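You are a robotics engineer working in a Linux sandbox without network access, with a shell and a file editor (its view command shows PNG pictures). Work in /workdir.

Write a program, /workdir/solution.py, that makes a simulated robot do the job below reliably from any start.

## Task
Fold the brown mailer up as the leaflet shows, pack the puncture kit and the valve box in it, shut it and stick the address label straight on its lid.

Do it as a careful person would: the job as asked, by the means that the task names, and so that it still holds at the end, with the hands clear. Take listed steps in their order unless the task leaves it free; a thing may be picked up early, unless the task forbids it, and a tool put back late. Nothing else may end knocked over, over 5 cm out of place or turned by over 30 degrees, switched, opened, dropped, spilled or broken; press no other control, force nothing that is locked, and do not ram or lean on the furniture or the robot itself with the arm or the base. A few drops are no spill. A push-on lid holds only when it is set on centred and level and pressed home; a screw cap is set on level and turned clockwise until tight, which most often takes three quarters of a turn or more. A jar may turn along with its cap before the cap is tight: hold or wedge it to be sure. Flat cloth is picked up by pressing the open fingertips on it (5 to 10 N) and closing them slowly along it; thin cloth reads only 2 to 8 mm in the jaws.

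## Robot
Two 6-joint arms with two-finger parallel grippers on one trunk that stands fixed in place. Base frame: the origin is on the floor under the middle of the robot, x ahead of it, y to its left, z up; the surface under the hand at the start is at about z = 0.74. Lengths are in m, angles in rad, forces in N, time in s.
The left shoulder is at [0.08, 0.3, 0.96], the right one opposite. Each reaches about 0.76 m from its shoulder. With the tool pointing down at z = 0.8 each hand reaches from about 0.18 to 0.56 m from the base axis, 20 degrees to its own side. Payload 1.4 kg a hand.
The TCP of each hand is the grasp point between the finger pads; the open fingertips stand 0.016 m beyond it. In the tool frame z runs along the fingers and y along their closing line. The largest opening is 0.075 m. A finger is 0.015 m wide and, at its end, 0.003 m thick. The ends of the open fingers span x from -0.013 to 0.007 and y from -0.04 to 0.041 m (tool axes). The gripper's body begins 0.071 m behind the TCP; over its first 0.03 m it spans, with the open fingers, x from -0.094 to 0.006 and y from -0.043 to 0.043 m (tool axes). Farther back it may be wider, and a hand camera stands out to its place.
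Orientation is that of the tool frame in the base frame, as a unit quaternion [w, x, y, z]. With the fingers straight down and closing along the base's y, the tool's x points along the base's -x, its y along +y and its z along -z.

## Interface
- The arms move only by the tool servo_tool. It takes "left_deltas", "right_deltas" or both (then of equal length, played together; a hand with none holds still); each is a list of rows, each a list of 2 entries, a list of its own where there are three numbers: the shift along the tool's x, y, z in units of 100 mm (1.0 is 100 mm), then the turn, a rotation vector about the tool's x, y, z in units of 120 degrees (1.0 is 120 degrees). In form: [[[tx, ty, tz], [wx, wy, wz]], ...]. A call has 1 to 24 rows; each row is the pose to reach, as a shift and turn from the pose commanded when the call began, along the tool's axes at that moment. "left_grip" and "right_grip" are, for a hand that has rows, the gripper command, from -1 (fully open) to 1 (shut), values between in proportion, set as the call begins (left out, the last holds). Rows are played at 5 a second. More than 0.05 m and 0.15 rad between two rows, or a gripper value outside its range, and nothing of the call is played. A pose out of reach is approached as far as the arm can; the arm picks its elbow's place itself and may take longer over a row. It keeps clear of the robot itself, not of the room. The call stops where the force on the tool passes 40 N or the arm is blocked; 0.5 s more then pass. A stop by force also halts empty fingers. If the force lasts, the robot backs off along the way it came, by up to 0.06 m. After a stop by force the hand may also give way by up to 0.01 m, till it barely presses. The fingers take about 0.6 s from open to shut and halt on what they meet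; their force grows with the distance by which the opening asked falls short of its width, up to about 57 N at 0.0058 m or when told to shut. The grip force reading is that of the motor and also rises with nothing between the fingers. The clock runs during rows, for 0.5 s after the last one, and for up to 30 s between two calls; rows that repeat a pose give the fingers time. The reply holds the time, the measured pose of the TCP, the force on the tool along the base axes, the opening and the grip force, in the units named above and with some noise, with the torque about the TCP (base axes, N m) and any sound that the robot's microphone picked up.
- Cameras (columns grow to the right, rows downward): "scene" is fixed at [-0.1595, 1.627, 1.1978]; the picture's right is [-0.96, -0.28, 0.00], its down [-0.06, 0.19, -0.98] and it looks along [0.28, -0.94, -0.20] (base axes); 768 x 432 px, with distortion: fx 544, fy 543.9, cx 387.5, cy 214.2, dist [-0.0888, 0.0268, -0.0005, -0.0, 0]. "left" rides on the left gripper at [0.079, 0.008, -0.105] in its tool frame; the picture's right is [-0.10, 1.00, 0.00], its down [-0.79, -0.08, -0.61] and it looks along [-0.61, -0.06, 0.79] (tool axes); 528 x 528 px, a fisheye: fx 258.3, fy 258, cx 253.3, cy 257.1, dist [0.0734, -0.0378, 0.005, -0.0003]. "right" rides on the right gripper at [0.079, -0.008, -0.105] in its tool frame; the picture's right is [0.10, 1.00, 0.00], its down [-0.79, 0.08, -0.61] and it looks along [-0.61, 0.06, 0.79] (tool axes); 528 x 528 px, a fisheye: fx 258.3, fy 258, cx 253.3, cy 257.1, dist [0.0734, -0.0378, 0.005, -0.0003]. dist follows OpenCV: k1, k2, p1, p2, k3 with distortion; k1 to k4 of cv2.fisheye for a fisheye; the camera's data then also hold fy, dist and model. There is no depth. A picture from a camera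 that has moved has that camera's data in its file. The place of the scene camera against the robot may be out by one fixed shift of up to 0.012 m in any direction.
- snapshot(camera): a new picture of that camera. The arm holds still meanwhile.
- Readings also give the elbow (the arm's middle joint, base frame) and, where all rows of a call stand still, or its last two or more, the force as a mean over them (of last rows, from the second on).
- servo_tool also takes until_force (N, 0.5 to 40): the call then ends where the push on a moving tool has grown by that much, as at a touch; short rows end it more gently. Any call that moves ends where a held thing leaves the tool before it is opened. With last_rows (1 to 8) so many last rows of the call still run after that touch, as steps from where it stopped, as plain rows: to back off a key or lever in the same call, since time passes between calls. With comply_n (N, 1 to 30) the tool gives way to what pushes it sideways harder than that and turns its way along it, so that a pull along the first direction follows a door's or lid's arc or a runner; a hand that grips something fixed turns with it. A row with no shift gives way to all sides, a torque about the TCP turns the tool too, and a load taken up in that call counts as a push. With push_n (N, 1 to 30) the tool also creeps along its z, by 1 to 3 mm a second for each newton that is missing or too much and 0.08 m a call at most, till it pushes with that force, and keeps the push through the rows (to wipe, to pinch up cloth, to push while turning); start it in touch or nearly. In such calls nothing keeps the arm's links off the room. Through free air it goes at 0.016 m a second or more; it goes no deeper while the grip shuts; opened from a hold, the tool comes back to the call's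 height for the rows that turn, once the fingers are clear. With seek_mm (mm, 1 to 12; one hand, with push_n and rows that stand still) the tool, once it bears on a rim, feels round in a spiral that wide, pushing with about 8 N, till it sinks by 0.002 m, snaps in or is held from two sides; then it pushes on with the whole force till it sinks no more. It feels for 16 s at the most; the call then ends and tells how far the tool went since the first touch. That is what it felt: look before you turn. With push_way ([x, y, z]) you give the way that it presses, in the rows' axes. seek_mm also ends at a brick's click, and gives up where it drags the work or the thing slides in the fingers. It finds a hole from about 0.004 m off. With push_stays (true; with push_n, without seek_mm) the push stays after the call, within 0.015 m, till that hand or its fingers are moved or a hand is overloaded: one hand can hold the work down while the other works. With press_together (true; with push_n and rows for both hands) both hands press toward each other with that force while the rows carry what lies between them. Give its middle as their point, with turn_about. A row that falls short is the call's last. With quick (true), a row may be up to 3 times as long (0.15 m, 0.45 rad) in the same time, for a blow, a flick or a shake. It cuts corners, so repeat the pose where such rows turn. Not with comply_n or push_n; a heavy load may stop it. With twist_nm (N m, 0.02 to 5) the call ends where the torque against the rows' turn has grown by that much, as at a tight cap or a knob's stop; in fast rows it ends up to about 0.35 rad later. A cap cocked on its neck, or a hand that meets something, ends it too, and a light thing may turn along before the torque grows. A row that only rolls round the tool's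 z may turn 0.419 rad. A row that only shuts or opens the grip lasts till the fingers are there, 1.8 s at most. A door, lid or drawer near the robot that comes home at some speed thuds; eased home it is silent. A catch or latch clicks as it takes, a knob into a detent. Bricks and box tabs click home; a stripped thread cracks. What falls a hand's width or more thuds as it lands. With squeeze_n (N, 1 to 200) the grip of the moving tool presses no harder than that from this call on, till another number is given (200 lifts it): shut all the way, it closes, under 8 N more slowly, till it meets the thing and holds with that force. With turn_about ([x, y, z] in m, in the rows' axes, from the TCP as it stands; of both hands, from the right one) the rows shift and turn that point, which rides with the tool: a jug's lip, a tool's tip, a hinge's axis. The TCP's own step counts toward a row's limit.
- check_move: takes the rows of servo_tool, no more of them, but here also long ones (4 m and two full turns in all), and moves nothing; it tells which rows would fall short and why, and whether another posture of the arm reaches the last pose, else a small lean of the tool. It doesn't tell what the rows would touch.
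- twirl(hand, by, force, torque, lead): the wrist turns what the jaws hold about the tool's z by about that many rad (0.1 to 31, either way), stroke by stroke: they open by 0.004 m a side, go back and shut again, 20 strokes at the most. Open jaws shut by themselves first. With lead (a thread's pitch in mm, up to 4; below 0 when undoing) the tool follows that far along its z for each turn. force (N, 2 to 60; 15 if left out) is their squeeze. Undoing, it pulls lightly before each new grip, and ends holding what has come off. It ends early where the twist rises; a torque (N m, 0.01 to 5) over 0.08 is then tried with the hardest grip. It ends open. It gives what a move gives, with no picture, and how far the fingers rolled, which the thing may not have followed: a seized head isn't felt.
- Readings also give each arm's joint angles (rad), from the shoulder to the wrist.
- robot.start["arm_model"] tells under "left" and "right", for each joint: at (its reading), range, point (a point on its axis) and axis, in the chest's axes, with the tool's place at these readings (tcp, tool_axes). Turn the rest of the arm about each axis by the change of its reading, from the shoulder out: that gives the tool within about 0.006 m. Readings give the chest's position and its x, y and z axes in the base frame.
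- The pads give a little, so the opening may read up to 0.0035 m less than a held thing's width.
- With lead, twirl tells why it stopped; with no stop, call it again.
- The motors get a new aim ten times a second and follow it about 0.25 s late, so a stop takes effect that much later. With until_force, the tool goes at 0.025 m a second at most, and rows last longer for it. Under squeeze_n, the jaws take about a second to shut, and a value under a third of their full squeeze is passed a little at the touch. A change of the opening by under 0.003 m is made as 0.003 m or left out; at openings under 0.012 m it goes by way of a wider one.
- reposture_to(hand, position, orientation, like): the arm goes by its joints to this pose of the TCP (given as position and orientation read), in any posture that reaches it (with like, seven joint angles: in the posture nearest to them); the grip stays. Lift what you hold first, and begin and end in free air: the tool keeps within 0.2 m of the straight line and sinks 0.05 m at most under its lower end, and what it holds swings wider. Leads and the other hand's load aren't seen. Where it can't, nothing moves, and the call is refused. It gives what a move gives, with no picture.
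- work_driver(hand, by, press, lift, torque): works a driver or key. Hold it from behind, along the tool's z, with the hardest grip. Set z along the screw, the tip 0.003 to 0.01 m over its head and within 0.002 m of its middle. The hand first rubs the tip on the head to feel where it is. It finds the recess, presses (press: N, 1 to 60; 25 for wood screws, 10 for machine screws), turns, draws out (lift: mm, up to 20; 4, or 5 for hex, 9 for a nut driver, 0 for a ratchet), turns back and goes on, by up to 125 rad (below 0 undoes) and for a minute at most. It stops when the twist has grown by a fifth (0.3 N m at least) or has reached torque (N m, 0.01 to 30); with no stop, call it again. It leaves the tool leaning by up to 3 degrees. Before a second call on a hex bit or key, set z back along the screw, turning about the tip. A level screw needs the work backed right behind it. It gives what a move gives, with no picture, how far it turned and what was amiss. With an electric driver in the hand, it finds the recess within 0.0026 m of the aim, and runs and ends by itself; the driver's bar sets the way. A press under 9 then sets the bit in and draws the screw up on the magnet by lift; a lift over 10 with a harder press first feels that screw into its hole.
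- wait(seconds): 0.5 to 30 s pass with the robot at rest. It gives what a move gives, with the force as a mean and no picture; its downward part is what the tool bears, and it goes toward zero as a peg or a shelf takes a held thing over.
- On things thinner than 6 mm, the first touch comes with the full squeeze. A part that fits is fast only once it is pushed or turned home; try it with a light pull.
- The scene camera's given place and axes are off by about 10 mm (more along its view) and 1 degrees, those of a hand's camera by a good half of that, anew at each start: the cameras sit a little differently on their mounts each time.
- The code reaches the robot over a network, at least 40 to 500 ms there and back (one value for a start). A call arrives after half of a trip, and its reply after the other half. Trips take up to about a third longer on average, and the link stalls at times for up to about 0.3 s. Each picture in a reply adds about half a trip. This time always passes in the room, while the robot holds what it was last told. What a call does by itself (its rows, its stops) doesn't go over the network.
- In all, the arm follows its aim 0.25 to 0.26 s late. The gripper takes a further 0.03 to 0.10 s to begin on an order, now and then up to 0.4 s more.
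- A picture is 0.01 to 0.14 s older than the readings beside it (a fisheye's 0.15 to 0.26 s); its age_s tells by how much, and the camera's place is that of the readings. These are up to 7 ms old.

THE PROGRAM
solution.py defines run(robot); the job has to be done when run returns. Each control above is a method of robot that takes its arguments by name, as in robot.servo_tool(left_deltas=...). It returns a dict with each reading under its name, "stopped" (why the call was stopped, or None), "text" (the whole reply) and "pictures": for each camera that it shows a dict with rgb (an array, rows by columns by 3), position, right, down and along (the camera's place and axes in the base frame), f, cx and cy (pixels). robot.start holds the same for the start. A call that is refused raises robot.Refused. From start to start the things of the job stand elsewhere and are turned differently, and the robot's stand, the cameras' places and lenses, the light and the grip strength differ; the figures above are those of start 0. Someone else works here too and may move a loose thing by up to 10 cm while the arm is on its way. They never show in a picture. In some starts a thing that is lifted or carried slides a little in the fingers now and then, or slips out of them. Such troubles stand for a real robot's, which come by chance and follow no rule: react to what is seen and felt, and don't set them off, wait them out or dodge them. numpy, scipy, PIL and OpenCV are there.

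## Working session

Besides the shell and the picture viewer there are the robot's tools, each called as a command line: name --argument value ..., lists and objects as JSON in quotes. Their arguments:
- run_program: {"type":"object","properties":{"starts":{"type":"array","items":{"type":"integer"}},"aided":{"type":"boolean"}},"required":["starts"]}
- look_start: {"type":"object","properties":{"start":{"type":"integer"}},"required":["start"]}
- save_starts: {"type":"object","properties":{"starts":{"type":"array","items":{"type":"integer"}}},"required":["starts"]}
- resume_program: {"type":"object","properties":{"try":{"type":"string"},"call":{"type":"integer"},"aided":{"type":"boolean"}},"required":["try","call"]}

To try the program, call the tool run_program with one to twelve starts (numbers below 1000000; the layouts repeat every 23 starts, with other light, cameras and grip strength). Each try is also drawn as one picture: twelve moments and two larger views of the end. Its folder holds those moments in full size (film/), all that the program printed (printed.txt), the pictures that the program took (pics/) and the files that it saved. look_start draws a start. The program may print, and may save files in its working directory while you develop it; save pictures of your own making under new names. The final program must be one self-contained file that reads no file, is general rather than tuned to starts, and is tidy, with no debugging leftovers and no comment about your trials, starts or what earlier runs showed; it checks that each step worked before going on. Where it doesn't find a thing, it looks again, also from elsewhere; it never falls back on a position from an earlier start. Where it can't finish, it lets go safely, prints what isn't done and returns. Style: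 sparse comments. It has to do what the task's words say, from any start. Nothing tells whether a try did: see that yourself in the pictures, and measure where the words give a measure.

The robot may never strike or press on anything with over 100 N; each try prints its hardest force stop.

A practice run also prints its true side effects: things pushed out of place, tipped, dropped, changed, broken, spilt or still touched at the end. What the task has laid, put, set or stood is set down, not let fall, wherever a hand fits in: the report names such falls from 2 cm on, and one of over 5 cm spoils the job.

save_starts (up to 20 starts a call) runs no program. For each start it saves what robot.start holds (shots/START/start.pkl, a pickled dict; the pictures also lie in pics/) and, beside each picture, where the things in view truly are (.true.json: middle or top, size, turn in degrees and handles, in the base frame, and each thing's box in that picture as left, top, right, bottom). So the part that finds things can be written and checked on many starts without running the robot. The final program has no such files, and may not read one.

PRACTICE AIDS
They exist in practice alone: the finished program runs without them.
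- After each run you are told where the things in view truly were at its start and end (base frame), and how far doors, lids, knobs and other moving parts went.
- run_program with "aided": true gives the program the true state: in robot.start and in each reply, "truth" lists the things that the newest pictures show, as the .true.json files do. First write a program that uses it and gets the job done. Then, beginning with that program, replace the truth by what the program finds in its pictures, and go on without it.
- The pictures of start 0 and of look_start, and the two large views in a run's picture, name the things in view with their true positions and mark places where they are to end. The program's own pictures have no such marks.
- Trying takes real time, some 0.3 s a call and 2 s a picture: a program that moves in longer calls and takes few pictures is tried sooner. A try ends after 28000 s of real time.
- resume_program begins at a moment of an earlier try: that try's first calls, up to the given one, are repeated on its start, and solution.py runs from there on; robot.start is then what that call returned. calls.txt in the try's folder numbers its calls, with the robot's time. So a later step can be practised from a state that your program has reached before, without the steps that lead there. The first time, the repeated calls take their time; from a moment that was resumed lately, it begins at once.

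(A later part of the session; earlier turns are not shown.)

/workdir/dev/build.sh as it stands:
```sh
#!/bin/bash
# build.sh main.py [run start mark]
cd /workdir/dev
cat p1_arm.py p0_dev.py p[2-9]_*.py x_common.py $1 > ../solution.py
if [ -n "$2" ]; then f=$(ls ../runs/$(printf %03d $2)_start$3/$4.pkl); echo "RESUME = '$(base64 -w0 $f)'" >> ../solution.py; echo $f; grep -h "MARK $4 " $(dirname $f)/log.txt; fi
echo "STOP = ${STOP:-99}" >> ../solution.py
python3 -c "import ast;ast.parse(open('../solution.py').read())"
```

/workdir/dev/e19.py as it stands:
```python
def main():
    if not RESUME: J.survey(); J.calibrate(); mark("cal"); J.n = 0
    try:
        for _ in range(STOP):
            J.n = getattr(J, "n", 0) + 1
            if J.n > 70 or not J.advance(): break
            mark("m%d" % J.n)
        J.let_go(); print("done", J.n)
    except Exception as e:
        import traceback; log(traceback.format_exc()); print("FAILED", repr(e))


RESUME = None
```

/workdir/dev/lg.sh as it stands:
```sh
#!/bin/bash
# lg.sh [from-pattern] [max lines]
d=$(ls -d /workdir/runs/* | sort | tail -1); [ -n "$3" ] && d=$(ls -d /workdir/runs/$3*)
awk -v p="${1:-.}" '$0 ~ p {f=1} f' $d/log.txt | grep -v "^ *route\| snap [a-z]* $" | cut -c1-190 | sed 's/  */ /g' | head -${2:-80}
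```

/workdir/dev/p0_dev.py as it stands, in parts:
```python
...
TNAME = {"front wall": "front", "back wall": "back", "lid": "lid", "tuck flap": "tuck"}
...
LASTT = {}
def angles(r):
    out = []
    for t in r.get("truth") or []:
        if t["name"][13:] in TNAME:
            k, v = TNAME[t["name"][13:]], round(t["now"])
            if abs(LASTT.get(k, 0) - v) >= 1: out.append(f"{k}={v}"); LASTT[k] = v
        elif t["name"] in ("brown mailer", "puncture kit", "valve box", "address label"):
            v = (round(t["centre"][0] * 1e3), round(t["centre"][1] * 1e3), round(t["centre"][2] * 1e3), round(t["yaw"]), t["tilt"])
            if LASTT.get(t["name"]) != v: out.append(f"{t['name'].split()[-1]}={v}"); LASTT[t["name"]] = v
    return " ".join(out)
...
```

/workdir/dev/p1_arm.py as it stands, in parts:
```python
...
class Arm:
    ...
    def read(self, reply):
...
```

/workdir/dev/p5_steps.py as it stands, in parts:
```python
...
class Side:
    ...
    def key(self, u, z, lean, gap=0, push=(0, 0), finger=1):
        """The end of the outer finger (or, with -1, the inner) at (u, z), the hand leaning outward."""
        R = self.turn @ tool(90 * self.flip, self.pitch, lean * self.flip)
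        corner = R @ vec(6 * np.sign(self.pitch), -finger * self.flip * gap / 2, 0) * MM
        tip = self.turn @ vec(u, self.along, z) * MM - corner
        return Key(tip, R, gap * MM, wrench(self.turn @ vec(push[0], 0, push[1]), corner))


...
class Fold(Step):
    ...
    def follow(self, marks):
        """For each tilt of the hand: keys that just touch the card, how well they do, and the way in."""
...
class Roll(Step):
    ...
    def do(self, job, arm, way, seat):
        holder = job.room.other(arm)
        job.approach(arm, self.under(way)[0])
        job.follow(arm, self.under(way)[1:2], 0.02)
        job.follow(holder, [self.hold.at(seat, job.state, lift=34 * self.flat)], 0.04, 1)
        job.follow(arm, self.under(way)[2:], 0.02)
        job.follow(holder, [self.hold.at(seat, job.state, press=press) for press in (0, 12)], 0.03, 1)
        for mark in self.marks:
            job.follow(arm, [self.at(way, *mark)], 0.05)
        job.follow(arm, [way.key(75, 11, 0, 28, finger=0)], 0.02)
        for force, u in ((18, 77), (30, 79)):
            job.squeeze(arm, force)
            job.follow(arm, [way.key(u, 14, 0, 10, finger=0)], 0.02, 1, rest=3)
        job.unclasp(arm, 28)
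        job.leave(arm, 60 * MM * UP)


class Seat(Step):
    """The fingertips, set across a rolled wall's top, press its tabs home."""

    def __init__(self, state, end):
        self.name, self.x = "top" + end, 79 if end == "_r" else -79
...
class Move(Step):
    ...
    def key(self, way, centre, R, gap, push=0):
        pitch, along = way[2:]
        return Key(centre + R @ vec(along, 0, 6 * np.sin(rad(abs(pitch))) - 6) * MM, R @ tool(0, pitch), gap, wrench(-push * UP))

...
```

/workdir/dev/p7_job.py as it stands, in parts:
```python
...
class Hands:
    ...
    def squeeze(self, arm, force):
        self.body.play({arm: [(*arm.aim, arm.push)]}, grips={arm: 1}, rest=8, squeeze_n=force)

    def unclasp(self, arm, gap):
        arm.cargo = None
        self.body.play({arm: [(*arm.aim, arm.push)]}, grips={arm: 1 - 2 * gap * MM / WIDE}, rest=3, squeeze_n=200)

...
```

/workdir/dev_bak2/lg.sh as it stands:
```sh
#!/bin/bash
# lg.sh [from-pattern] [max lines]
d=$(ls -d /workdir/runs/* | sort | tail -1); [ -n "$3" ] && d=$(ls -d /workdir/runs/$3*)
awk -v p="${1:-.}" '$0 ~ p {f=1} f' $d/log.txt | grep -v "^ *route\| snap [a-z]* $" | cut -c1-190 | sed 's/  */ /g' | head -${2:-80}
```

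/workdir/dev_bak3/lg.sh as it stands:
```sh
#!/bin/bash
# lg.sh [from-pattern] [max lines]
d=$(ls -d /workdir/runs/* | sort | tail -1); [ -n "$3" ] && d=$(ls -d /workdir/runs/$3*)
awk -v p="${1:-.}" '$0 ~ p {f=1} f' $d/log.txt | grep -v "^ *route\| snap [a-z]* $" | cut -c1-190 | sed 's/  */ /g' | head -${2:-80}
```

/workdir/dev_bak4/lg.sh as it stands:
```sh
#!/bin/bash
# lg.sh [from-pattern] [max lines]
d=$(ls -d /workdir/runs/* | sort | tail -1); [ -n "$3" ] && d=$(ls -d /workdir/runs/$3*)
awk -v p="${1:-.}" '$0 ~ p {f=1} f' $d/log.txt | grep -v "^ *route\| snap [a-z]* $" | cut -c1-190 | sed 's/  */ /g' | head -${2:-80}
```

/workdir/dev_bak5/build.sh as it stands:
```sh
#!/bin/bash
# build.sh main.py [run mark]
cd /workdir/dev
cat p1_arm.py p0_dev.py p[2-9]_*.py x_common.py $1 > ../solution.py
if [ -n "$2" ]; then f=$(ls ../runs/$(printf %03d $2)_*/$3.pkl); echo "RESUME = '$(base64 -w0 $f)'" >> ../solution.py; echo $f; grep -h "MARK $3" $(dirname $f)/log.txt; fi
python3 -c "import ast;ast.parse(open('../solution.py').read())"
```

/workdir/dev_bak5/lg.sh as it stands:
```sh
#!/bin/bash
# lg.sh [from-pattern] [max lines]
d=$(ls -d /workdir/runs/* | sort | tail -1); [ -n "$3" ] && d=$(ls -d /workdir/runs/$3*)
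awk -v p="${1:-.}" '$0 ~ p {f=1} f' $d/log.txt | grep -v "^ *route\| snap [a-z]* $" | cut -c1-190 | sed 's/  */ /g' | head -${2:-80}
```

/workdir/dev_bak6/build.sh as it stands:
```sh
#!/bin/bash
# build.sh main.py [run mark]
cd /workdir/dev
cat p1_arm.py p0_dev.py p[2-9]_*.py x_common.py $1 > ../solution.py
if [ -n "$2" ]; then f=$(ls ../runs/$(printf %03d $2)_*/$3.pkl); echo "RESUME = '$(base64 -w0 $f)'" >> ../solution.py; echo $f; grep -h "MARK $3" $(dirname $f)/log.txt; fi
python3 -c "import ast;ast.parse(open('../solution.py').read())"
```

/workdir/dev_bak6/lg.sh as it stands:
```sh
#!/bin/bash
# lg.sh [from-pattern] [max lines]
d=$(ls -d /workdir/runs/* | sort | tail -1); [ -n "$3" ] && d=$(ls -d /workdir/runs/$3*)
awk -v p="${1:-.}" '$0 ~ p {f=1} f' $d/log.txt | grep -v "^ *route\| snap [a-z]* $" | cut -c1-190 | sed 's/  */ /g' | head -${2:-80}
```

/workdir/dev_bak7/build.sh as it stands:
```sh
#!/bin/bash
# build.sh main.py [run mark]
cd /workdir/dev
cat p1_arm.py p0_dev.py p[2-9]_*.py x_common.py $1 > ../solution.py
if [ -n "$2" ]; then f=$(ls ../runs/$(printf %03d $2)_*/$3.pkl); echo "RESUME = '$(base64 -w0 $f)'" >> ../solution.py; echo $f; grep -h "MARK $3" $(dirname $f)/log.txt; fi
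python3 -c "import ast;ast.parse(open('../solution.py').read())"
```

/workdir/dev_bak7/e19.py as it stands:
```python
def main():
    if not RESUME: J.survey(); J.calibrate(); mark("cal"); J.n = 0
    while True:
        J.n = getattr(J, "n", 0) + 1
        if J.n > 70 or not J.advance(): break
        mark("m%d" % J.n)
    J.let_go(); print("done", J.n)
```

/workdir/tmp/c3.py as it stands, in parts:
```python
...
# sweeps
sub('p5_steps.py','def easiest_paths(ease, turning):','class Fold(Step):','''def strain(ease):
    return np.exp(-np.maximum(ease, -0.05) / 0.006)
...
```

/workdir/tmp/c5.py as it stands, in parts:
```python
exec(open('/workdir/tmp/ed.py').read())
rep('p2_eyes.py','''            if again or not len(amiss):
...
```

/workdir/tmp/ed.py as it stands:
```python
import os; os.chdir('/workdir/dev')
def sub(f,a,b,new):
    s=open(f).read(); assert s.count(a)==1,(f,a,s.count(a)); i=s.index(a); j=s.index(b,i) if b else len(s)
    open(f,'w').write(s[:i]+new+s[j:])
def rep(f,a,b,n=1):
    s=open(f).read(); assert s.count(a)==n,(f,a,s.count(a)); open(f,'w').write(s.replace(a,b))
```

View /workdir/tmp/a.png

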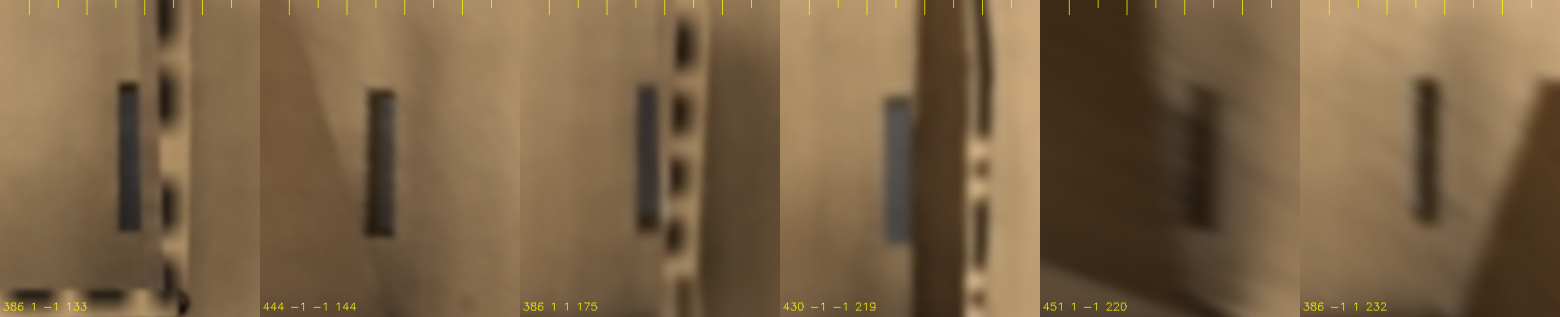

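```bash
cd /workdir/dev && cat > /workdir/tmp/c6.py <<'EOF'
exec(open('/workdir/tmp/ed.py').read())
rep('p5_steps.py','''            job.follow(arm, [way.key(u, 14, 0, 10, finger=0)], 0.02, 1, rest=3)
''','''            job.follow(arm, [way.key(u, 14, 0, 10, finger=0)], 0.02, 1, rest=3)
        # A light pinch that slips down the wall draws the tabs into their slots.
        job.unclasp(arm, 14)
        job.follow(arm, [way.key(79, 28, 0, 14, finger=0)], 0.03)
        job.squeeze(arm, 8)
        job.follow(arm, [way.key(79, 28, 0, 10, (0, -12), finger=0)], 0.02, 1)
        job.follow(arm, [way.key(79, 18, 0, 10, (0, -14), finger=0)], 0.02, 1)
        job.follow(arm, [way.key(79, 18, 0, 10, finger=0)], 0.02, 1)
''')
rep('p0_dev.py','''            k, v = TNAME[t["name"][13:]], round(t["now"])
            if abs(LASTT.get(k, 0) - v) >= 1:''','''            k, v = TNAME[t["name"][13:]], round(t["now"])
            fine = k[:3] in ("top", "inn") and LASTT.get("top" + k[-2:], 0) > 60 and v > 60
            if fine: v = t["now"]
            if abs(LASTT.get(k, 0) - v) >= (0.25 if fine else 1):''')
EOF
python3 /workdir/tmp/c6.py && STOP=2 ./build.sh e19.py 66 5 m18
```

```text
../runs/066_start5/m18.pkl
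MARK m18 442
```

resume_program --try "066_start5" --call 442 --aided true

```text
start 5: the program ran to its end; ended at 1288 s after 70 calls; force stops 0; side effects: none; picture: runs/067_start5/film.png
truly, at the start (base frame, m): brown mailer middle [0.301, 0.09, 0.741], turned -167.0 degrees; puncture kit middle [0.268, 0.28, 0.748], turned 99.0 degrees; brown mailer inside top [0.302, 0.086, 0.743], turned -167.0 degrees; valve box middle [0.468, 0.365, 0.748], turned 43.0 degrees; address label middle [0.409, -0.286, 0.815], turned -63.0 degrees; brown mailer right back ear middle [0.217, -0.02, 0.741], turned to 0.0 degrees (shut 90.0, open 0.0); brown mailer front wall middle [0.281, 0.177, 0.741], turned to 0.0 degrees (shut 90.0, open 0.0); brown mailer back wall middle [0.321, 0.003, 0.741], turned to -0.0 degrees (shut 90.0, open 0.0); brown mailer left front ear middle [0.386, 0.2, 0.741], turned to -0.0 degrees (shut 90.0, open 0.0); brown mailer right lid wing middle [0.252, -0.104, 0.741], turned to 0.0 degrees (shut 90.0, open 0.0); brown mailer lid middle [0.341, -0.082, 0.741], turned to -0.0 degrees (shut 90.0, open 0.0); brown mailer right outer wall middle [0.193, 0.065, 0.741], turned to 0.0 degrees (shut 90.0, open 0.0); brown mailer left outer wall middle [0.409, 0.116, 0.741], turned to 0.0 degrees (shut 90.0, open 0.0); brown mailer right wall top middle [0.163, 0.058, 0.741], turned to -0.0 degrees (shut 90.0, open 0.0); brown mailer left wall top middle [0.439, 0.123, 0.741], turned to 0.0 degrees (shut 90.0, open 0.0); brown mailer right inner wall middle [0.133, 0.051, 0.741], turned to -0.0 degrees (shut 90.0, open 0.0)
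truly, at the end (base frame, m): brown mailer middle [0.422, 0.156, 0.741], turned -92.0 degrees; puncture kit middle [0.387, 0.496, 0.748], turned -152.0 degrees; brown mailer inside top [0.426, 0.156, 0.743], turned -92.0 degrees; valve box middle [0.48, 0.443, 0.748], turned 16.0 degrees; address label middle [0.409, -0.286, 0.815], turned -63.0 degrees; brown mailer left lid wing middle [0.489, 0.246, 0.858], turned to 0.1 degrees (shut 90.0, open 0.0); brown mailer left front ear middle [0.39, 0.236, 0.768], turned to 91.0 degrees (shut 90.0, open 0.0); label feeder middle [0.432, -0.274, 0.777], turned -63.0 degrees; brown mailer tuck flap middle [0.488, 0.154, 0.94], turned to 0.0 degrees (shut 90.0, open 0.0); brown mailer left inner wall middle [0.427, 0.328, 0.742], turned to -0.0 degrees (shut 90.0, open 0.0); brown mailer left wall top middle [0.426, 0.298, 0.742], turned to 0.2 degrees (shut 90.0, open 0.0); brown mailer front wall middle [0.36, 0.158, 0.769], turned to 89.0 degrees (shut 90.0, open 0.0); brown mailer left outer wall middle [0.425, 0.267, 0.742], turned to 0.0 degrees (shut 90.0, open 0.0); brown mailer left back ear middle [0.46, 0.236, 0.768], turned to 87.0 degrees (shut 90.0, open 0.0); brown mailer lid middle [0.486, 0.154, 0.856], turned to 0.3 degrees (shut 90.0, open 0.0); brown mailer back wall middle [0.484, 0.154, 0.769], turned to 88.4 degrees (shut 90.0, open 0.0)
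truly, parts that move: brown mailer right back ear turns from 90 (shut) to 0 (open) degrees: 0 at the start, -31.6 to 153.2 on the way, 89.5 at the end; brown mailer front wall turns from 90 (shut) to 0 (open) degrees: 0 at the start, 0 to 89.2 on the way, 89 at the end; brown mailer back wall turns from 90 (shut) to 0 (open) degrees: -0 at the start, -0 to 92.2 on the way, 88.4 at the end; brown mailer left front ear turns from 90 (shut) to 0 (open) degrees: -0 at the start, -0 to 91.1 on the way, 91 at the end; brown mailer right lid wing turns from 90 (shut) to 0 (open) degrees: 0 at the start, 0 to 0.6 on the way, 0 at the end; brown mailer lid turns from 90 (shut) to 0 (open) degrees: -0 at the start, -0 to 1.1 on the way, 0.3 at the end; brown mailer right outer wall turns from 90 (shut) to 0 (open) degrees: 0 at the start, 0 to 90.5 on the way, 89.5 at the end; brown mailer left outer wall turns from 90 (shut) to 0 (open) degrees: 0 at the start, 0 to 0.1 on the way, 0 at the end
done 20
```

```bash
cd /workdir/dev && ./lg.sh "^469 " 45 | cut -c1-165 | grep -v " box \|amiss"
```

```text
469 r [ 74.5 -10.6 17. ] e [-0.5 -0.8 3. ] F [ 0. -1. 3.] g 26.3/1 mailer=(421, 156, 741, -92, 0) inner_r=60 top_r=98.2
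470 r [ 75. -10.4 16.9] e [ 0. -0.6 2.9] F [ 5. -2. 3.] g 22.7/15 mailer=(421, 156, 742, -92, 0) inner_r=72.1 outer_r=90 top_r=89.2
471 r [76.3 -9.5 17.2] e [-0.7 0.3 0.2] F [ 2. -0. 2.] g 21.2/15 inner_r=78.1 top_r=85.2
472 r [80.8 -9.7 17.4] e [3.8 0.1 0.4] F [-1. 1. 0.] g 8.6/33 mailer=(422, 156, 742, -92, 0) inner_r=105.3 top_r=75.0 back=88
473 r [80.9 -9.7 17.6] e [1.9 0.2 0.6] F [-3. 2. 1.] g 8.6/33 
474 r [80.9 -9.3 16.1] e [ 1.9 0.5 -0.9] F [-1. 1. 0.] g 13.7/0 inner_r=101.1 top_r=78.0
475 r [79.8 -8.7 27. ] e [ 0.8 1.1 -4. ] F [-0. -1. -1.] g 13.7/0 inner_r=100.5 top_r=78.6
476 r [81. -9. 27.2] e [ 2. 0.8 -3.8] F [-2. 1. 0.] g 9.0/26 inner_r=100.0 top_r=80.4
 !! None ['heard: click, click']
477 r [77.9 -6.2 31.3] e [-1.1 3.6 0.3] F [-2. 1. 10.] g 9.0/26 mailer=(422, 156, 741, -92, 0)
478 r [77.8 -5.7 30.7] e [-1.2 4.1 9.7] F [ 1. -2. 19.] g 9.0/26 
479 r [81.6 -8.5 25.8] e [2.6 1.3 4.8] F [ 2. -3. 6.] g 9.0/27 
480 r [81.2 -8.8 26.6] e [2.2 1.1 5.6] F [-0. 0. -0.] g 28.1/0 mailer=(422, 156, 742, -92, 0) inner_r=98.7
481 r [80.1 -7.8 76.9] e [ 1.1 2. -4.1] F [ 0. 0. -2.] g 28.1/0 
482 r [ 504. -134.6 229.1] e [-0.8 2.3 -0.9] F [-0. 2. 0.] g 28.1/0 
483 l [-23.4 -62.2 27.7] e [ 1.6 -0.4 -0.5] F [-1. -1. 2.] g 2.7/21 mailer=(422, 156, 741, -92, 0)
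484 l [-24.9 -62.3 26.5] e [ 0.1 -0.5 -1.7] F [-1. 0. -0.] g 39.8/0 
485 l [-24.6 -59.7 73.6] e [0.4 2.6 0.3] F [ 0. 0. -1.] g 39.8/0 
486 l [-45.3 -81.6 143.8] e [ 19.4 -47.7 -74.3] F [-1. -2. -2.] g 39.8/0 w[ 10.2 0.4 -87.5] 
487 l [-65. -34.6 219. ] e [-0.3 -0.6 0.8] F [-0. -1. -1.] g 39.8/0 
489 r [337.5 -11. 248.7] e [208.7 -7.3 -19.7] F [ 1. -2. -0.] g 28.1/0 w[-19.1 -19.6 -52.4] 
490 r [128.4 -1.9 268.5] e [-0.5 1.8 0.1] F [ 1. -3. -2.] g 28.1/0 
 SEEN 0.95 [419.4 160.2 -91.5] {'front': 89, 'back': 89, 'front_ear_r': 84, 'back_ear_r': 95, 'outer_r': 89, 'top_r': 88, 'inner_r': 91} off [-2.6 4.2] 0.5 {'top_r':
MARK m19 492
PLAN Seat top_r 25.3 left (0, 8, 10) seat 
493 r [371.3 -23.7 245.4] e [-132.5 112.9 15.4] F [-0. 3. 1.] g 28.1/0 w[13.5 15.9 55.3] 
494 r [ 503. -134.8 229.4] e [-0.8 1.8 -0.6] F [1. 2. 1.] g 28.1/0 
495 l [ 5.3 -36.2 140.9] e [-73.7 -28.2 70.9] F [-1. 0. 0.] g 0.0/39 w[ -6.7 -14. 82.9] 
496 l [80.4 -6.8 70.4] e [1.4 1.2 0.4] F [ 1. -1. 0.] g 0.0/39 
 fit 0.93 [75] off [-2.9 4.1] 0.5 {'front_ear_r': (84, 90), 'top_r': (88, 80), 'inner_r': (91, 99)}
498 l [80.4 -6.5 70.4] e [1.4 1.5 0.4] F [-1. -1. 0.] g 0.0/39 
499 l [79.8 -4.2 60.9] e [0.8 3.8 2.9] F [ 1. -0. 24.] g 0.0/39 top_r=94.0 inner_r=86.4
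500 l [79.5 -7.6 77.4] e [ 0.5 0.4 -0.6] F [ 0. 1. -2.] g 0.0/39 top_r=92.8
501 l [-25.1 -56.1 97.8] e [ 74.1 -30.9 -26.3] F [ 1. 3. -0.] g 0.0/39 w[ 34.8 6.7 -99.1] 
502 l [-99.4 -26.4 123.3] e [-0.2 -1.2 -0.8] F [-0. 1. -0.] g 0.0/39 
504 r [ 44.8 -4.5 186.5] e [-0.3 1.4 1.4] F [ 3. -1. 1.] g 28.1/0 
 SEEN 0.99 [418.3 158.9 -91.5] {'inner_r': 93} off [-3.7 2.9] 0.5 {'top_r': (87, 93), 'top_l': (-3, 0), 'inner_l': (3, 0)} clicks 2
MARK m20 506
507 l [-100.5 -26. 123.4] e [-0.2 -1.4 -0.7] F [-1. 2. -1.] g 0.0/39 
```

```bash
cd /workdir/dev; wc -l *.py; cat build.sh; cat e19.py; ls ../runs | tail -5
```

```text
    24 dry.py
    32 e15.py
    38 e16.py
    17 e17.py
    28 e18.py
    13 e19.py
    22 fitarm.py
    53 fitcol.py
    45 geo.py
    23 lay.py
    22 meas.py
    48 off.py
    53 p0_dev.py
   391 p1_arm.py
   503 p2_eyes.py
   233 p3_room.py
   228 p4_plan.py
   786 p5_steps.py
   123 p6_survey.py
   366 p7_job.py
    15 pics.py
    18 show.py
    66 vis0.py
    27 vt.py
    36 vw.py
    58 x_common.py
  3268 total
#!/bin/bash
# build.sh main.py [run start mark]
cd /workdir/dev
cat p1_arm.py p0_dev.py p[2-9]_*.py x_common.py $1 > ../solution.py
if [ -n "$2" ]; then f=$(ls ../runs/$(printf %03d $2)_start$3/$4.pkl); echo "RESUME = '$(base64 -w0 $f)'" >> ../solution.py; echo $f; grep -h "MARK $4 " $(dirname $f)/log.txt; fi
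echo "STOP = ${STOP:-99}" >> ../solution.py
python3 -c "import ast;ast.parse(open('../solution.py').read())"
def main():
    if not RESUME: J.survey(); J.calibrate(); mark("cal"); J.n = 0
    try:
        for _ in range(STOP):
            J.n = getattr(J, "n", 0) + 1
            if J.n > 70 or not J.advance(): break
            mark("m%d" % J.n)
        J.let_go(); print("done", J.n)
    except Exception as e:
        import traceback; log(traceback.format_exc()); print("FAILED", repr(e))


RESUME = None
063_start5
064_start5
065_start5
066_start5
067_start5
```

```bash
cd /workdir/dev; cat p7_job.py
```

```text
# ---------------------------------------------------------------- the job

# Hand poses (x, y, z, heading, pitch) from which the table is seen, as for the left hand.
TOURS = (((0.27, 0.34, 0.97, 0, 0), (0.33, 0.33, 1.03, 0, 15), (0.42, 0.2, 1.04, -20, 35), (0.36, 0.05, 1.0, -35, 20)),
         ((0.28, 0.46, 0.94, 30, 0), (0.43, 0.42, 0.96, 10, 15), (0.45, 0.12, 0.96, -30, 25), (0.3, 0.14, 0.95, -40, 0)))


class Hands:
    """Moves and looks in the mailer's frame."""

    def __init__(self, robot):
        self.body = Body(robot)
        self.eyes = Eyes(self.body)
        self.room = Room(self.body, self.eyes)

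    @property
    def state(self):
        return self.eyes.x[:STATE].copy()

    def look(self, arm, reaches=(12, 8, 5, 3, 3)):
        """Refine the belief by a picture, which is to show the mailer where it is believed."""
        view, before = self.room.set_off(self.eyes.view(arm)), self.state
        share = self.eyes.fit([view], reaches)
        report(self, share, [view])  # DEV
        if share < MATCH:
            belief = self.eyes.x.copy(), self.eyes.P.copy()
            self.eyes.search([view], before)
            share = self.eyes.fit([view], reaches[-3:])
            report(self, share, [view])  # DEV
            if share < MATCH + 0.15 or view.expected.sum() < 40:
                self.eyes.adopt(*belief)
            elif travel(before[:3], self.state[:3]) > 0.02:
                raise Moved("mailer")
        return view

    def follow(self, arm, keys, speed, grip=None, **options):
        turn = rz(self.state[2])
        path = [(*placed(key, self.state), key.push @ turn.T) for key in keys]
        self.body.play({arm: path}, speed, {arm: 1 - 2 * keys[0].gap / WIDE if grip is None else grip}, **options)

    def bear(self, arm, keys, speed=0.05, most=20):
        """Follow the keys against a resistance, pushing harder or softer than they say as it turns out to need."""
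        extra = 0
        for key in keys:
            force = np.clip(norm(key.push[0]) + extra, 0.01, most)
            self.follow(arm, [key._replace(push=key.push * force / norm(key.push[0]))], speed)
            extra = force + np.clip(0.8 * arm.shortfall(unit(arm.push[0])), -3, 3) - norm(key.push[0])
            log("    bear %.1f" % force)  # DEV

    def squeeze(self, arm, force):
        self.body.play({arm: [(*arm.aim, arm.push)]}, grips={arm: 1}, rest=8, squeeze_n=force)

    def unclasp(self, arm, gap):
        arm.cargo = None
        self.body.play({arm: [(*arm.aim, arm.push)]}, grips={arm: 1 - 2 * gap * MM / WIDE}, rest=3, squeeze_n=200)

    def dwell(self, seconds):
        self.body.take(self.body.robot.wait(seconds=seconds))

    def approach(self, arm, key):
        """Bring the hand to a key in free air, and set it right by a look from there."""
        self.room.go(arm, *placed(key, self.state), key.gap)
        self.body.settle(arm)
        view = self.look(arm)
        self.follow(arm, [key], 0.03)
        self.body.settle(arm)
        return view

    def park(self, arm):
        if norm(arm.aim[0] - self.room.home(arm)[0]) > 0.02:
            self.room.go(arm, *self.room.home(arm))
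        if arm.adrift:
            self.body.resync(arm)

    def leave(self, arm, by=20 * MM * UP):
        tip, R = arm.aim
        self.body.play({arm: [(tip, R), (tip + by, R)]}, 0.05)
        self.eyes.moved(2 * MM, 1)

    def tour(self, looks):
        views = []
        for arm in self.body.arms:
            self.park(self.room.other(arm))
            for x, y, z, heading, pitch in looks:
                pose = vec(x, y * arm.side, z), tool(heading * arm.side, pitch)
                if self.room.clearance(arm, inverse(arm.side, *pose), WIDE) > 0.03:
                    self.room.go(arm, *pose, WIDE, 0.2)
                    views.append(self.eyes.view(arm))
        return views

    def seek(self, name, find, views=()):
        """Find a thing in the views, or else in new ones."""
        found = find(views) if views else None
        for looks in TOURS[bool(views):]:
            if found is None:
                found = find(self.tour(looks))
        if found is None:
            raise GiveUp(f"the {name} is nowhere to be seen")
        return found

    def lookout(self, arm, known):
        """The hand's pose from which a picture would add most to what is known, and what would then be known."""
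        shape, view = self.eyes.shape, copy(self.eyes.lens[arm])
        middles = np.array([contour.mean(0) for contour in shape.contours])
        doubt = np.diag(self.eyes.P)[2:STATE - 1] + 1e-4
        target = (middles.mean(0) + doubt @ middles / doubt.sum()) / 2
        R = np.vstack([TILTS] * 3)
        tips = target - np.repeat((0.24, 0.3, 0.36), len(TILTS))[:, None] * R[..., 2] - R @ arm.mount[0]
        q = inverse(arm.side, tips, R)
        some = np.flatnonzero(leeway(q) > 0.1)
        options = [(-np.inf, self.room.home(arm), known)]
        for k in self.room.chance.permutation(some[self.room.clearance(arm, q[some], arm.gap) > 0.05])[:60]:
            view.p, view.R = tips[k] + R[k] @ arm.mount[0], R[k] @ arm.mount[1]
            then = known + self.eyes.telling(self.room.set_off(view, hide=False))
            worth = np.linalg.slogdet(np.eye(STATE) + self.eyes.P[:STATE, :STATE] @ then)[1]
            options.append((worth - 0.4 * np.abs(q[k] - arm.q).max(), (tips[k], R[k]), then))
        return max(options, key=lambda option: option[0])[1:]

    def inspect(self, before):
        """Look the mailer over with both hands' cameras, from more places if need be; before is its state at the last time."""
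        views, known = [], 0
        for attempt in range(3):
            for arm in sorted(self.body.arms, key=lambda arm: -norm(arm.aim[0] - self.room.home(arm)[0])):
                pose, known = self.lookout(arm, known)
                self.room.go(arm, *pose, speed=0.18)
                views.append(self.room.set_off(self.eyes.view(arm)))
            share = self.eyes.recognise(views, before, wide=attempt > 0)
            sync(self, before, share)  # DEV
            if share > 0.7 - 0.07 * attempt and sum(view.expected.sum() for view in views) > 50:
                self.eyes.former = None
                return views
        raise GiveUp("the mailer doesn't look as it should")


class Job(Hands):
    def __init__(self, robot):
        super().__init__(robot)
        self.label, self.packed = None, {}
        self.tries, self.done, self.angles = Counter(), set(), {}
        self.goal, self.shifts = None, 0

    def find_mailer(self, views):
        for pose in blank_poses(views):
            self.eyes.moved(0.02, 5, pose)
            share = self.eyes.fit(views, (30, 22, 16, 10, 6, 4, 3))
            report(self, share)  # DEV
            if share > MATCH:
                return pose

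    def survey(self):
        views = self.tour(TOURS[0])
        self.seek("mailer", self.find_mailer, views)
        self.room.table, leaflet = find_table(views, self.eyes.shape)
        if leaflet:
            self.room.blocks["leaflet"] = leaflet
        self.locate("label", views)
        for name in BOXES:
            self.locate(name, views)

    def locate(self, name, views=()):
        if name == "label":
            self.label = label = self.seek(name, partial(find_label, table=self.room.table), views)
            self.room.blocks["feeder"] = Block(*label.centre[:2] + 0.016 * rz(label.yaw)[:2, 1], label.yaw, (0.125, 0.148, 0.08))
        else:
            self.room.blocks[name] = self.seek(name, partial(find_box, name=name, table=self.room.table), views)

    def calibrate(self):
        """Look at the flat blank from close by, with the hands turned this way and that."""
        for arm in self.body.arms[::-1]:
            self.park(self.room.other(arm))
            side, middle = vec(1, arm.side, 1), self.eyes.shape.at("base", 0, 40)
            for offset, turn in (((0.05, 0.08, 0.1), (-70, 15, 0)), ((0, 0.05, 0.09), (20, 20, -20)), ((0, 0.02, 0.05), (-40, 20, 0))):
                R = tool(*turn * vec(arm.side, 1, arm.side))
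                tips = np.linspace(middle + side * offset, side * (0.4, 0.2, TABLE + offset[2]), 20)
                q = inverse(arm.side, tips, np.array([R] * 20))
                fine = (leeway(q) > 0.1) & (self.room.clearance(arm, q, 0.0) > 0.02)
                if fine.any():
                    self.room.go(arm, tips[fine.argmax()], R, 0.0)
                    self.look(arm, (20, 14, 8, 5, 3, 3))

    def put_aside(self, name, floor, way):
        """Set a box down where it is farthest out of the way, and easy to take up later."""
        block, others = self.room.blocks[name], self.room.without(name).blocks.values()
        spots = []
        for x, y in product(np.arange(0.28, 0.58, 0.025), np.arange(0.3, 0.54, 0.025)):
            spot = Block(x, y, np.arctan2(y - 0.3, x), 2 * block.half)
            outline = spot.outline()
            ease = min(floor.distance(way, outline).min() - 0.02, self.room.on_table(outline).min() - 0.01,
                       *[other.distance(outline).min() - 0.02 for other in others])
            cost = 0.03 * max(0.48 - y, 0) + 0.06 * max(abs(x - 0.42) - 0.06, 0) + 0.5 * max(0.015 - ease, 0)
            if ease > 0:
                spots.append(Move.spot(self.state, *spot.pose, cost))
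        spots.sort(key=lambda spot: spot[2])
        plan = Move(self.state, name, block, spots[:16], Move.LIFT, (-15, 0, 15, 30)).best(self.room, self.state) if spots else None
        log("PLAN aside", name, len(spots), plan and (plan.score * 1e3, plan.way and plan.way[1:]))  # DEV
        if not plan or plan.score < 0:
            raise Snag(f"the {name} can't be put aside")
        plan.step.perform(self, *plan[2:])

    def shift(self, way):
        """Take the mailer as far along the way as one grip allows."""
        kind = Carry if self.eyes.angle("front") > 60 > self.eyes.angle("lid") else Slide
        options = []
        for share in (1, 0.7, 0.5, 0.35, 0.2):
            options.append(kind(self.room, self.state, way[:max(int(share * len(way)), 2)]))
            if options[-1].score > 0.014:
                break
        best = max(options, key=lambda option: option.score + 0.01 * travel(way[0], option.poses[-1]))
        log("PLAN", kind.__name__, "%.1f" % (best.score * 1e3), way[0] * (1e3, 1e3, deg(1)), best.poses[-1] * (1e3, 1e3, deg(1)), len(best.poses), len(way))  # DEV
        if best.score < 0:
            raise Snag("the mailer can't be shifted")
        best.do(self)

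    def make_room(self, steps):
        """Shift the mailer, or a box that is in its way, if that gives the steps room that they lack."""
        self.shifts += 1
        if self.shifts > 8 or lack_of_room(steps, self.room, self.state, 4 * MM) <= (0 if self.goal is None else 3 * MM):
            return False
        floor = Floor(self.room.without(*BOXES), self.state)
        self.goal = floor.place_for(steps) if self.goal is None else self.goal
        way = floor.way_to(self.goal) if travel(floor.start, self.goal) > 0.008 else floor.start[None]
        room = {name: floor.distance(way, self.room.blocks[name].outline()).min() for name in BOXES if name not in self.packed}
        nearest = min(room, key=room.get, default=None)
        if nearest and (room[nearest] < 0.02 and len(way) > 1 or room[nearest] < 0.07 and
                        lack_of_room(steps, self.room, way[-1]) > max(lack_of_room(steps, floor.room, way[-1]), 0) + 3 * MM):
            self.put_aside(nearest, floor, way)
        elif len(way) > 1:
            self.shift(way)
        else:
            return False
        return True

    def perform(self, step):
        plan, self.goal, self.shifts = step.best(self.room, self.state), None, 0
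        step = plan.step
        self.tries[type(step), step.name] += 1
        log("PLAN", type(step).__name__, step.name, "%.1f" % (plan.score * 1e3), plan.arm and plan.arm.name, describe(plan))  # DEV
        if self.tries[type(step), step.name] > 5 or plan.score < -5 * MM:
            raise GiveUp(f"the step '{type(step).__name__.lower()} {step.name}' doesn't come off")
        try:
            step.perform(self, *plan[2:])
        except Snag:
            for name in step.after:
                self.eyes.loosen(name, 30)
            raise
        self.done.add((type(step), step.name))
        self.angles[type(step), step.name] = step.angle

    def overbend(self, kind, name, angle, rest, most):
        """How far to bend a crease so that it springs back to rest: further, if the last time left it a little short."""
        short = rest - self.eyes.angle(name)
        return min(self.angles.get((kind, name), angle) + ((kind, name) in self.done and 0 < short < 25) * min(short / 0.6, 12), most)

    def rolled(self, end):
        outer, top, inner = (self.eyes.angle(name + end) for name in ("outer", "top", "inner"))
        return outer > 78 and outer + top + inner > 250

    def fold_walls(self):
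        state, angle, bend = self.state, self.eyes.angle, self.overbend
        if angle("back") < 24 or angle("front") < 7:
            prised = bent(state, front=max(10, angle("front")))
            tilted = bent(prised, back=max(35, angle("back")))
            return ([Prise(state, bend(Prise, "front", 28, 11, 45))] * int(angle("front") < 7)
                    + [Tilt(prised, bend(Tilt, "back", 82, 34, 90))] * int(angle("back") < 24)
                    + [Front(tilted, 140), Back(bent(tilted, front=82), 160)])
        if angle("front") < 70 and max(angle("front_ear_l"), angle("front_ear_r")) < 30:
            return [Front(state, bend(Front, "front", 140, 80, 155))]
        if angle("back") < 89 - 3 * self.tries[Back, "back"] and max(angle("back_ear_l"), angle("back_ear_r")) < 30:
            return [Back(state, bend(Back, "back", 160, 92, 168))]
        for name in ("front_ear_l", "front_ear_r", "back_ear_l", "back_ear_r"):
            if angle(name) < 75:
                return [Ear(state, name, bend(Ear, name, 150, 88, 160))]

    def roll_sides(self):
        state = self.state
        for end, other in (("_r", "_l"), ("_l", "_r")):
            if not self.rolled(end):
                stood = self.tries[Pinch, "back_ear_l"] + self.tries[Pinch, "back_ear_r"]
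                if self.eyes.angle("back") < 84 - 2 * stood and not self.rolled(other):
                    return [Either(*[Pinch([state], "back_ear" + e, [(s * 110, 82), (s * 118, 82)], wall="back") for s, e in ((1, "_r"), (-1, "_l"))])]
                self.done.discard((Seat, "top" + end))
                return [Roll(state, end)]
            if (Seat, "top" + end) not in self.done:
                return [Seat(state, end)]

    def pack_boxes(self):
        for name in BOXES:
            if name not in self.packed:
                x = [place - np.sign(place) * 58 for place in self.packed.values()] + [29]
                return [Pack(self.state, name, self.room.blocks[name], np.clip(x[0], -36, 36))]

    def shut_lid(self):
        state, angle = self.state, self.eyes.angle
        if angle("lid") < 20:
            for name in ("wing_r", "wing_l"):
                if angle(name) < 85 - 2 * self.tries[Wing, name]:
                    return [Wing(state, name, self.overbend(Wing, name, 150, 90, 160))]
            if angle("tuck") < 35:
                return [Crease(state, 92)]
        if angle("lid") < 72:
            return [Either(Shut(state, 1), Shut(state, -1)), Label(bent(state, lid=90, tuck=90), self.label)]
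        if (Dab, "lid") not in self.done or angle("lid") < 86 - self.tries[Dab, "lid"]:
            return [Dab(state, "lid", [(0, -45)], 10, 70)]

    def stick_label(self):
        if (Label, "label") not in self.done:
            return [Label(self.state, self.label)]
        if (Dab, "label") not in self.done:
            return [Dab(self.state, "label", [(Label.ACROSS, y) for y in (48, 29, 10, -10, -29, -48)], 8, 44)]

    def next_steps(self):
        """The leaflet's next step by how the mailer lies now, followed by others that are to have room in the same place."""
        if self.eyes.angle("rock") > 8:
            return [Flatten(self.state)]
        sides_up = self.rolled("_r") or self.rolled("_l")
        return (not sides_up and self.fold_walls()) or self.roll_sides() or self.pack_boxes() or self.shut_lid() or self.stick_label()

    def take_stock(self, before):
        """See how the mailer and the boxes lie."""
        for name in NAMES[1:]:
            held = any((Seat, "top" + end) in self.done and name in ("front_ear" + end, "back_ear" + end, "front", "back") for end in ("_r", "_l"))
            hidden = held or name in ("tuck", "wing_r", "wing_l") and self.eyes.angle("lid") > 80
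            self.eyes.loosen(name, 0.5 if hidden else 6 if self.eyes.angle(name) > 5 else 2)
        views = self.inspect(before)
        for name in BOXES:
            if name not in self.packed:
                seen = find_box(views, name, self.room.table)
                if name not in self.room.blocks or seen and norm(seen.centre - self.room.blocks[name].centre) > 0.02:
                    self.locate(name, views)
                x, y, _ = rz(-self.state[2]) @ (self.room.blocks[name].centre - self.eyes.shape.t[0]) / MM
                if self.rolled("_r") and self.rolled("_l") and abs(x) < 55 and abs(y) < 40:
                    self.packed[name] = x
                    del self.room.blocks[name]

    def let_go(self):
        """Open the hands where they are, and draw them back."""
        for arm in sorted(self.body.arms, key=lambda arm: not arm.adrift):
            if norm(arm.aim[0] - self.room.home(arm)[0]) > 0.02:
                self.unclasp(arm, arm.gap / MM + 14 if arm.grip > 0.9 and arm.gap > MM or arm.cargo is not None else arm.gap / MM)
                if self.room.clearance(arm, inverse(arm.side, *arm.aim), arm.gap) < 0.01:
                    self.leave(arm, -0.035 * arm.aim[1][:, 2])
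        for arm in self.body.arms:
            self.park(arm)

    def advance(self):
        """Take one step on; False when none is left."""
        before = self.state
        try:
            steps = self.next_steps()
            if not steps:
                return False
            if not self.make_room(steps):
                self.perform(steps[0])
            self.room.whim = 0
        except Snag as snag:
            self.room.whim += 4 * MM * (not isinstance(snag, Moved))
            print("trying again:", type(snag).__name__.lower(), snag)
            log("SNAG", type(snag).__name__, snag)  # DEV
            self.let_go()
            if isinstance(snag, Missing):
                self.room.blocks.pop(str(snag), None)
                self.locate(str(snag))
        self.take_stock(before)
        return True
```

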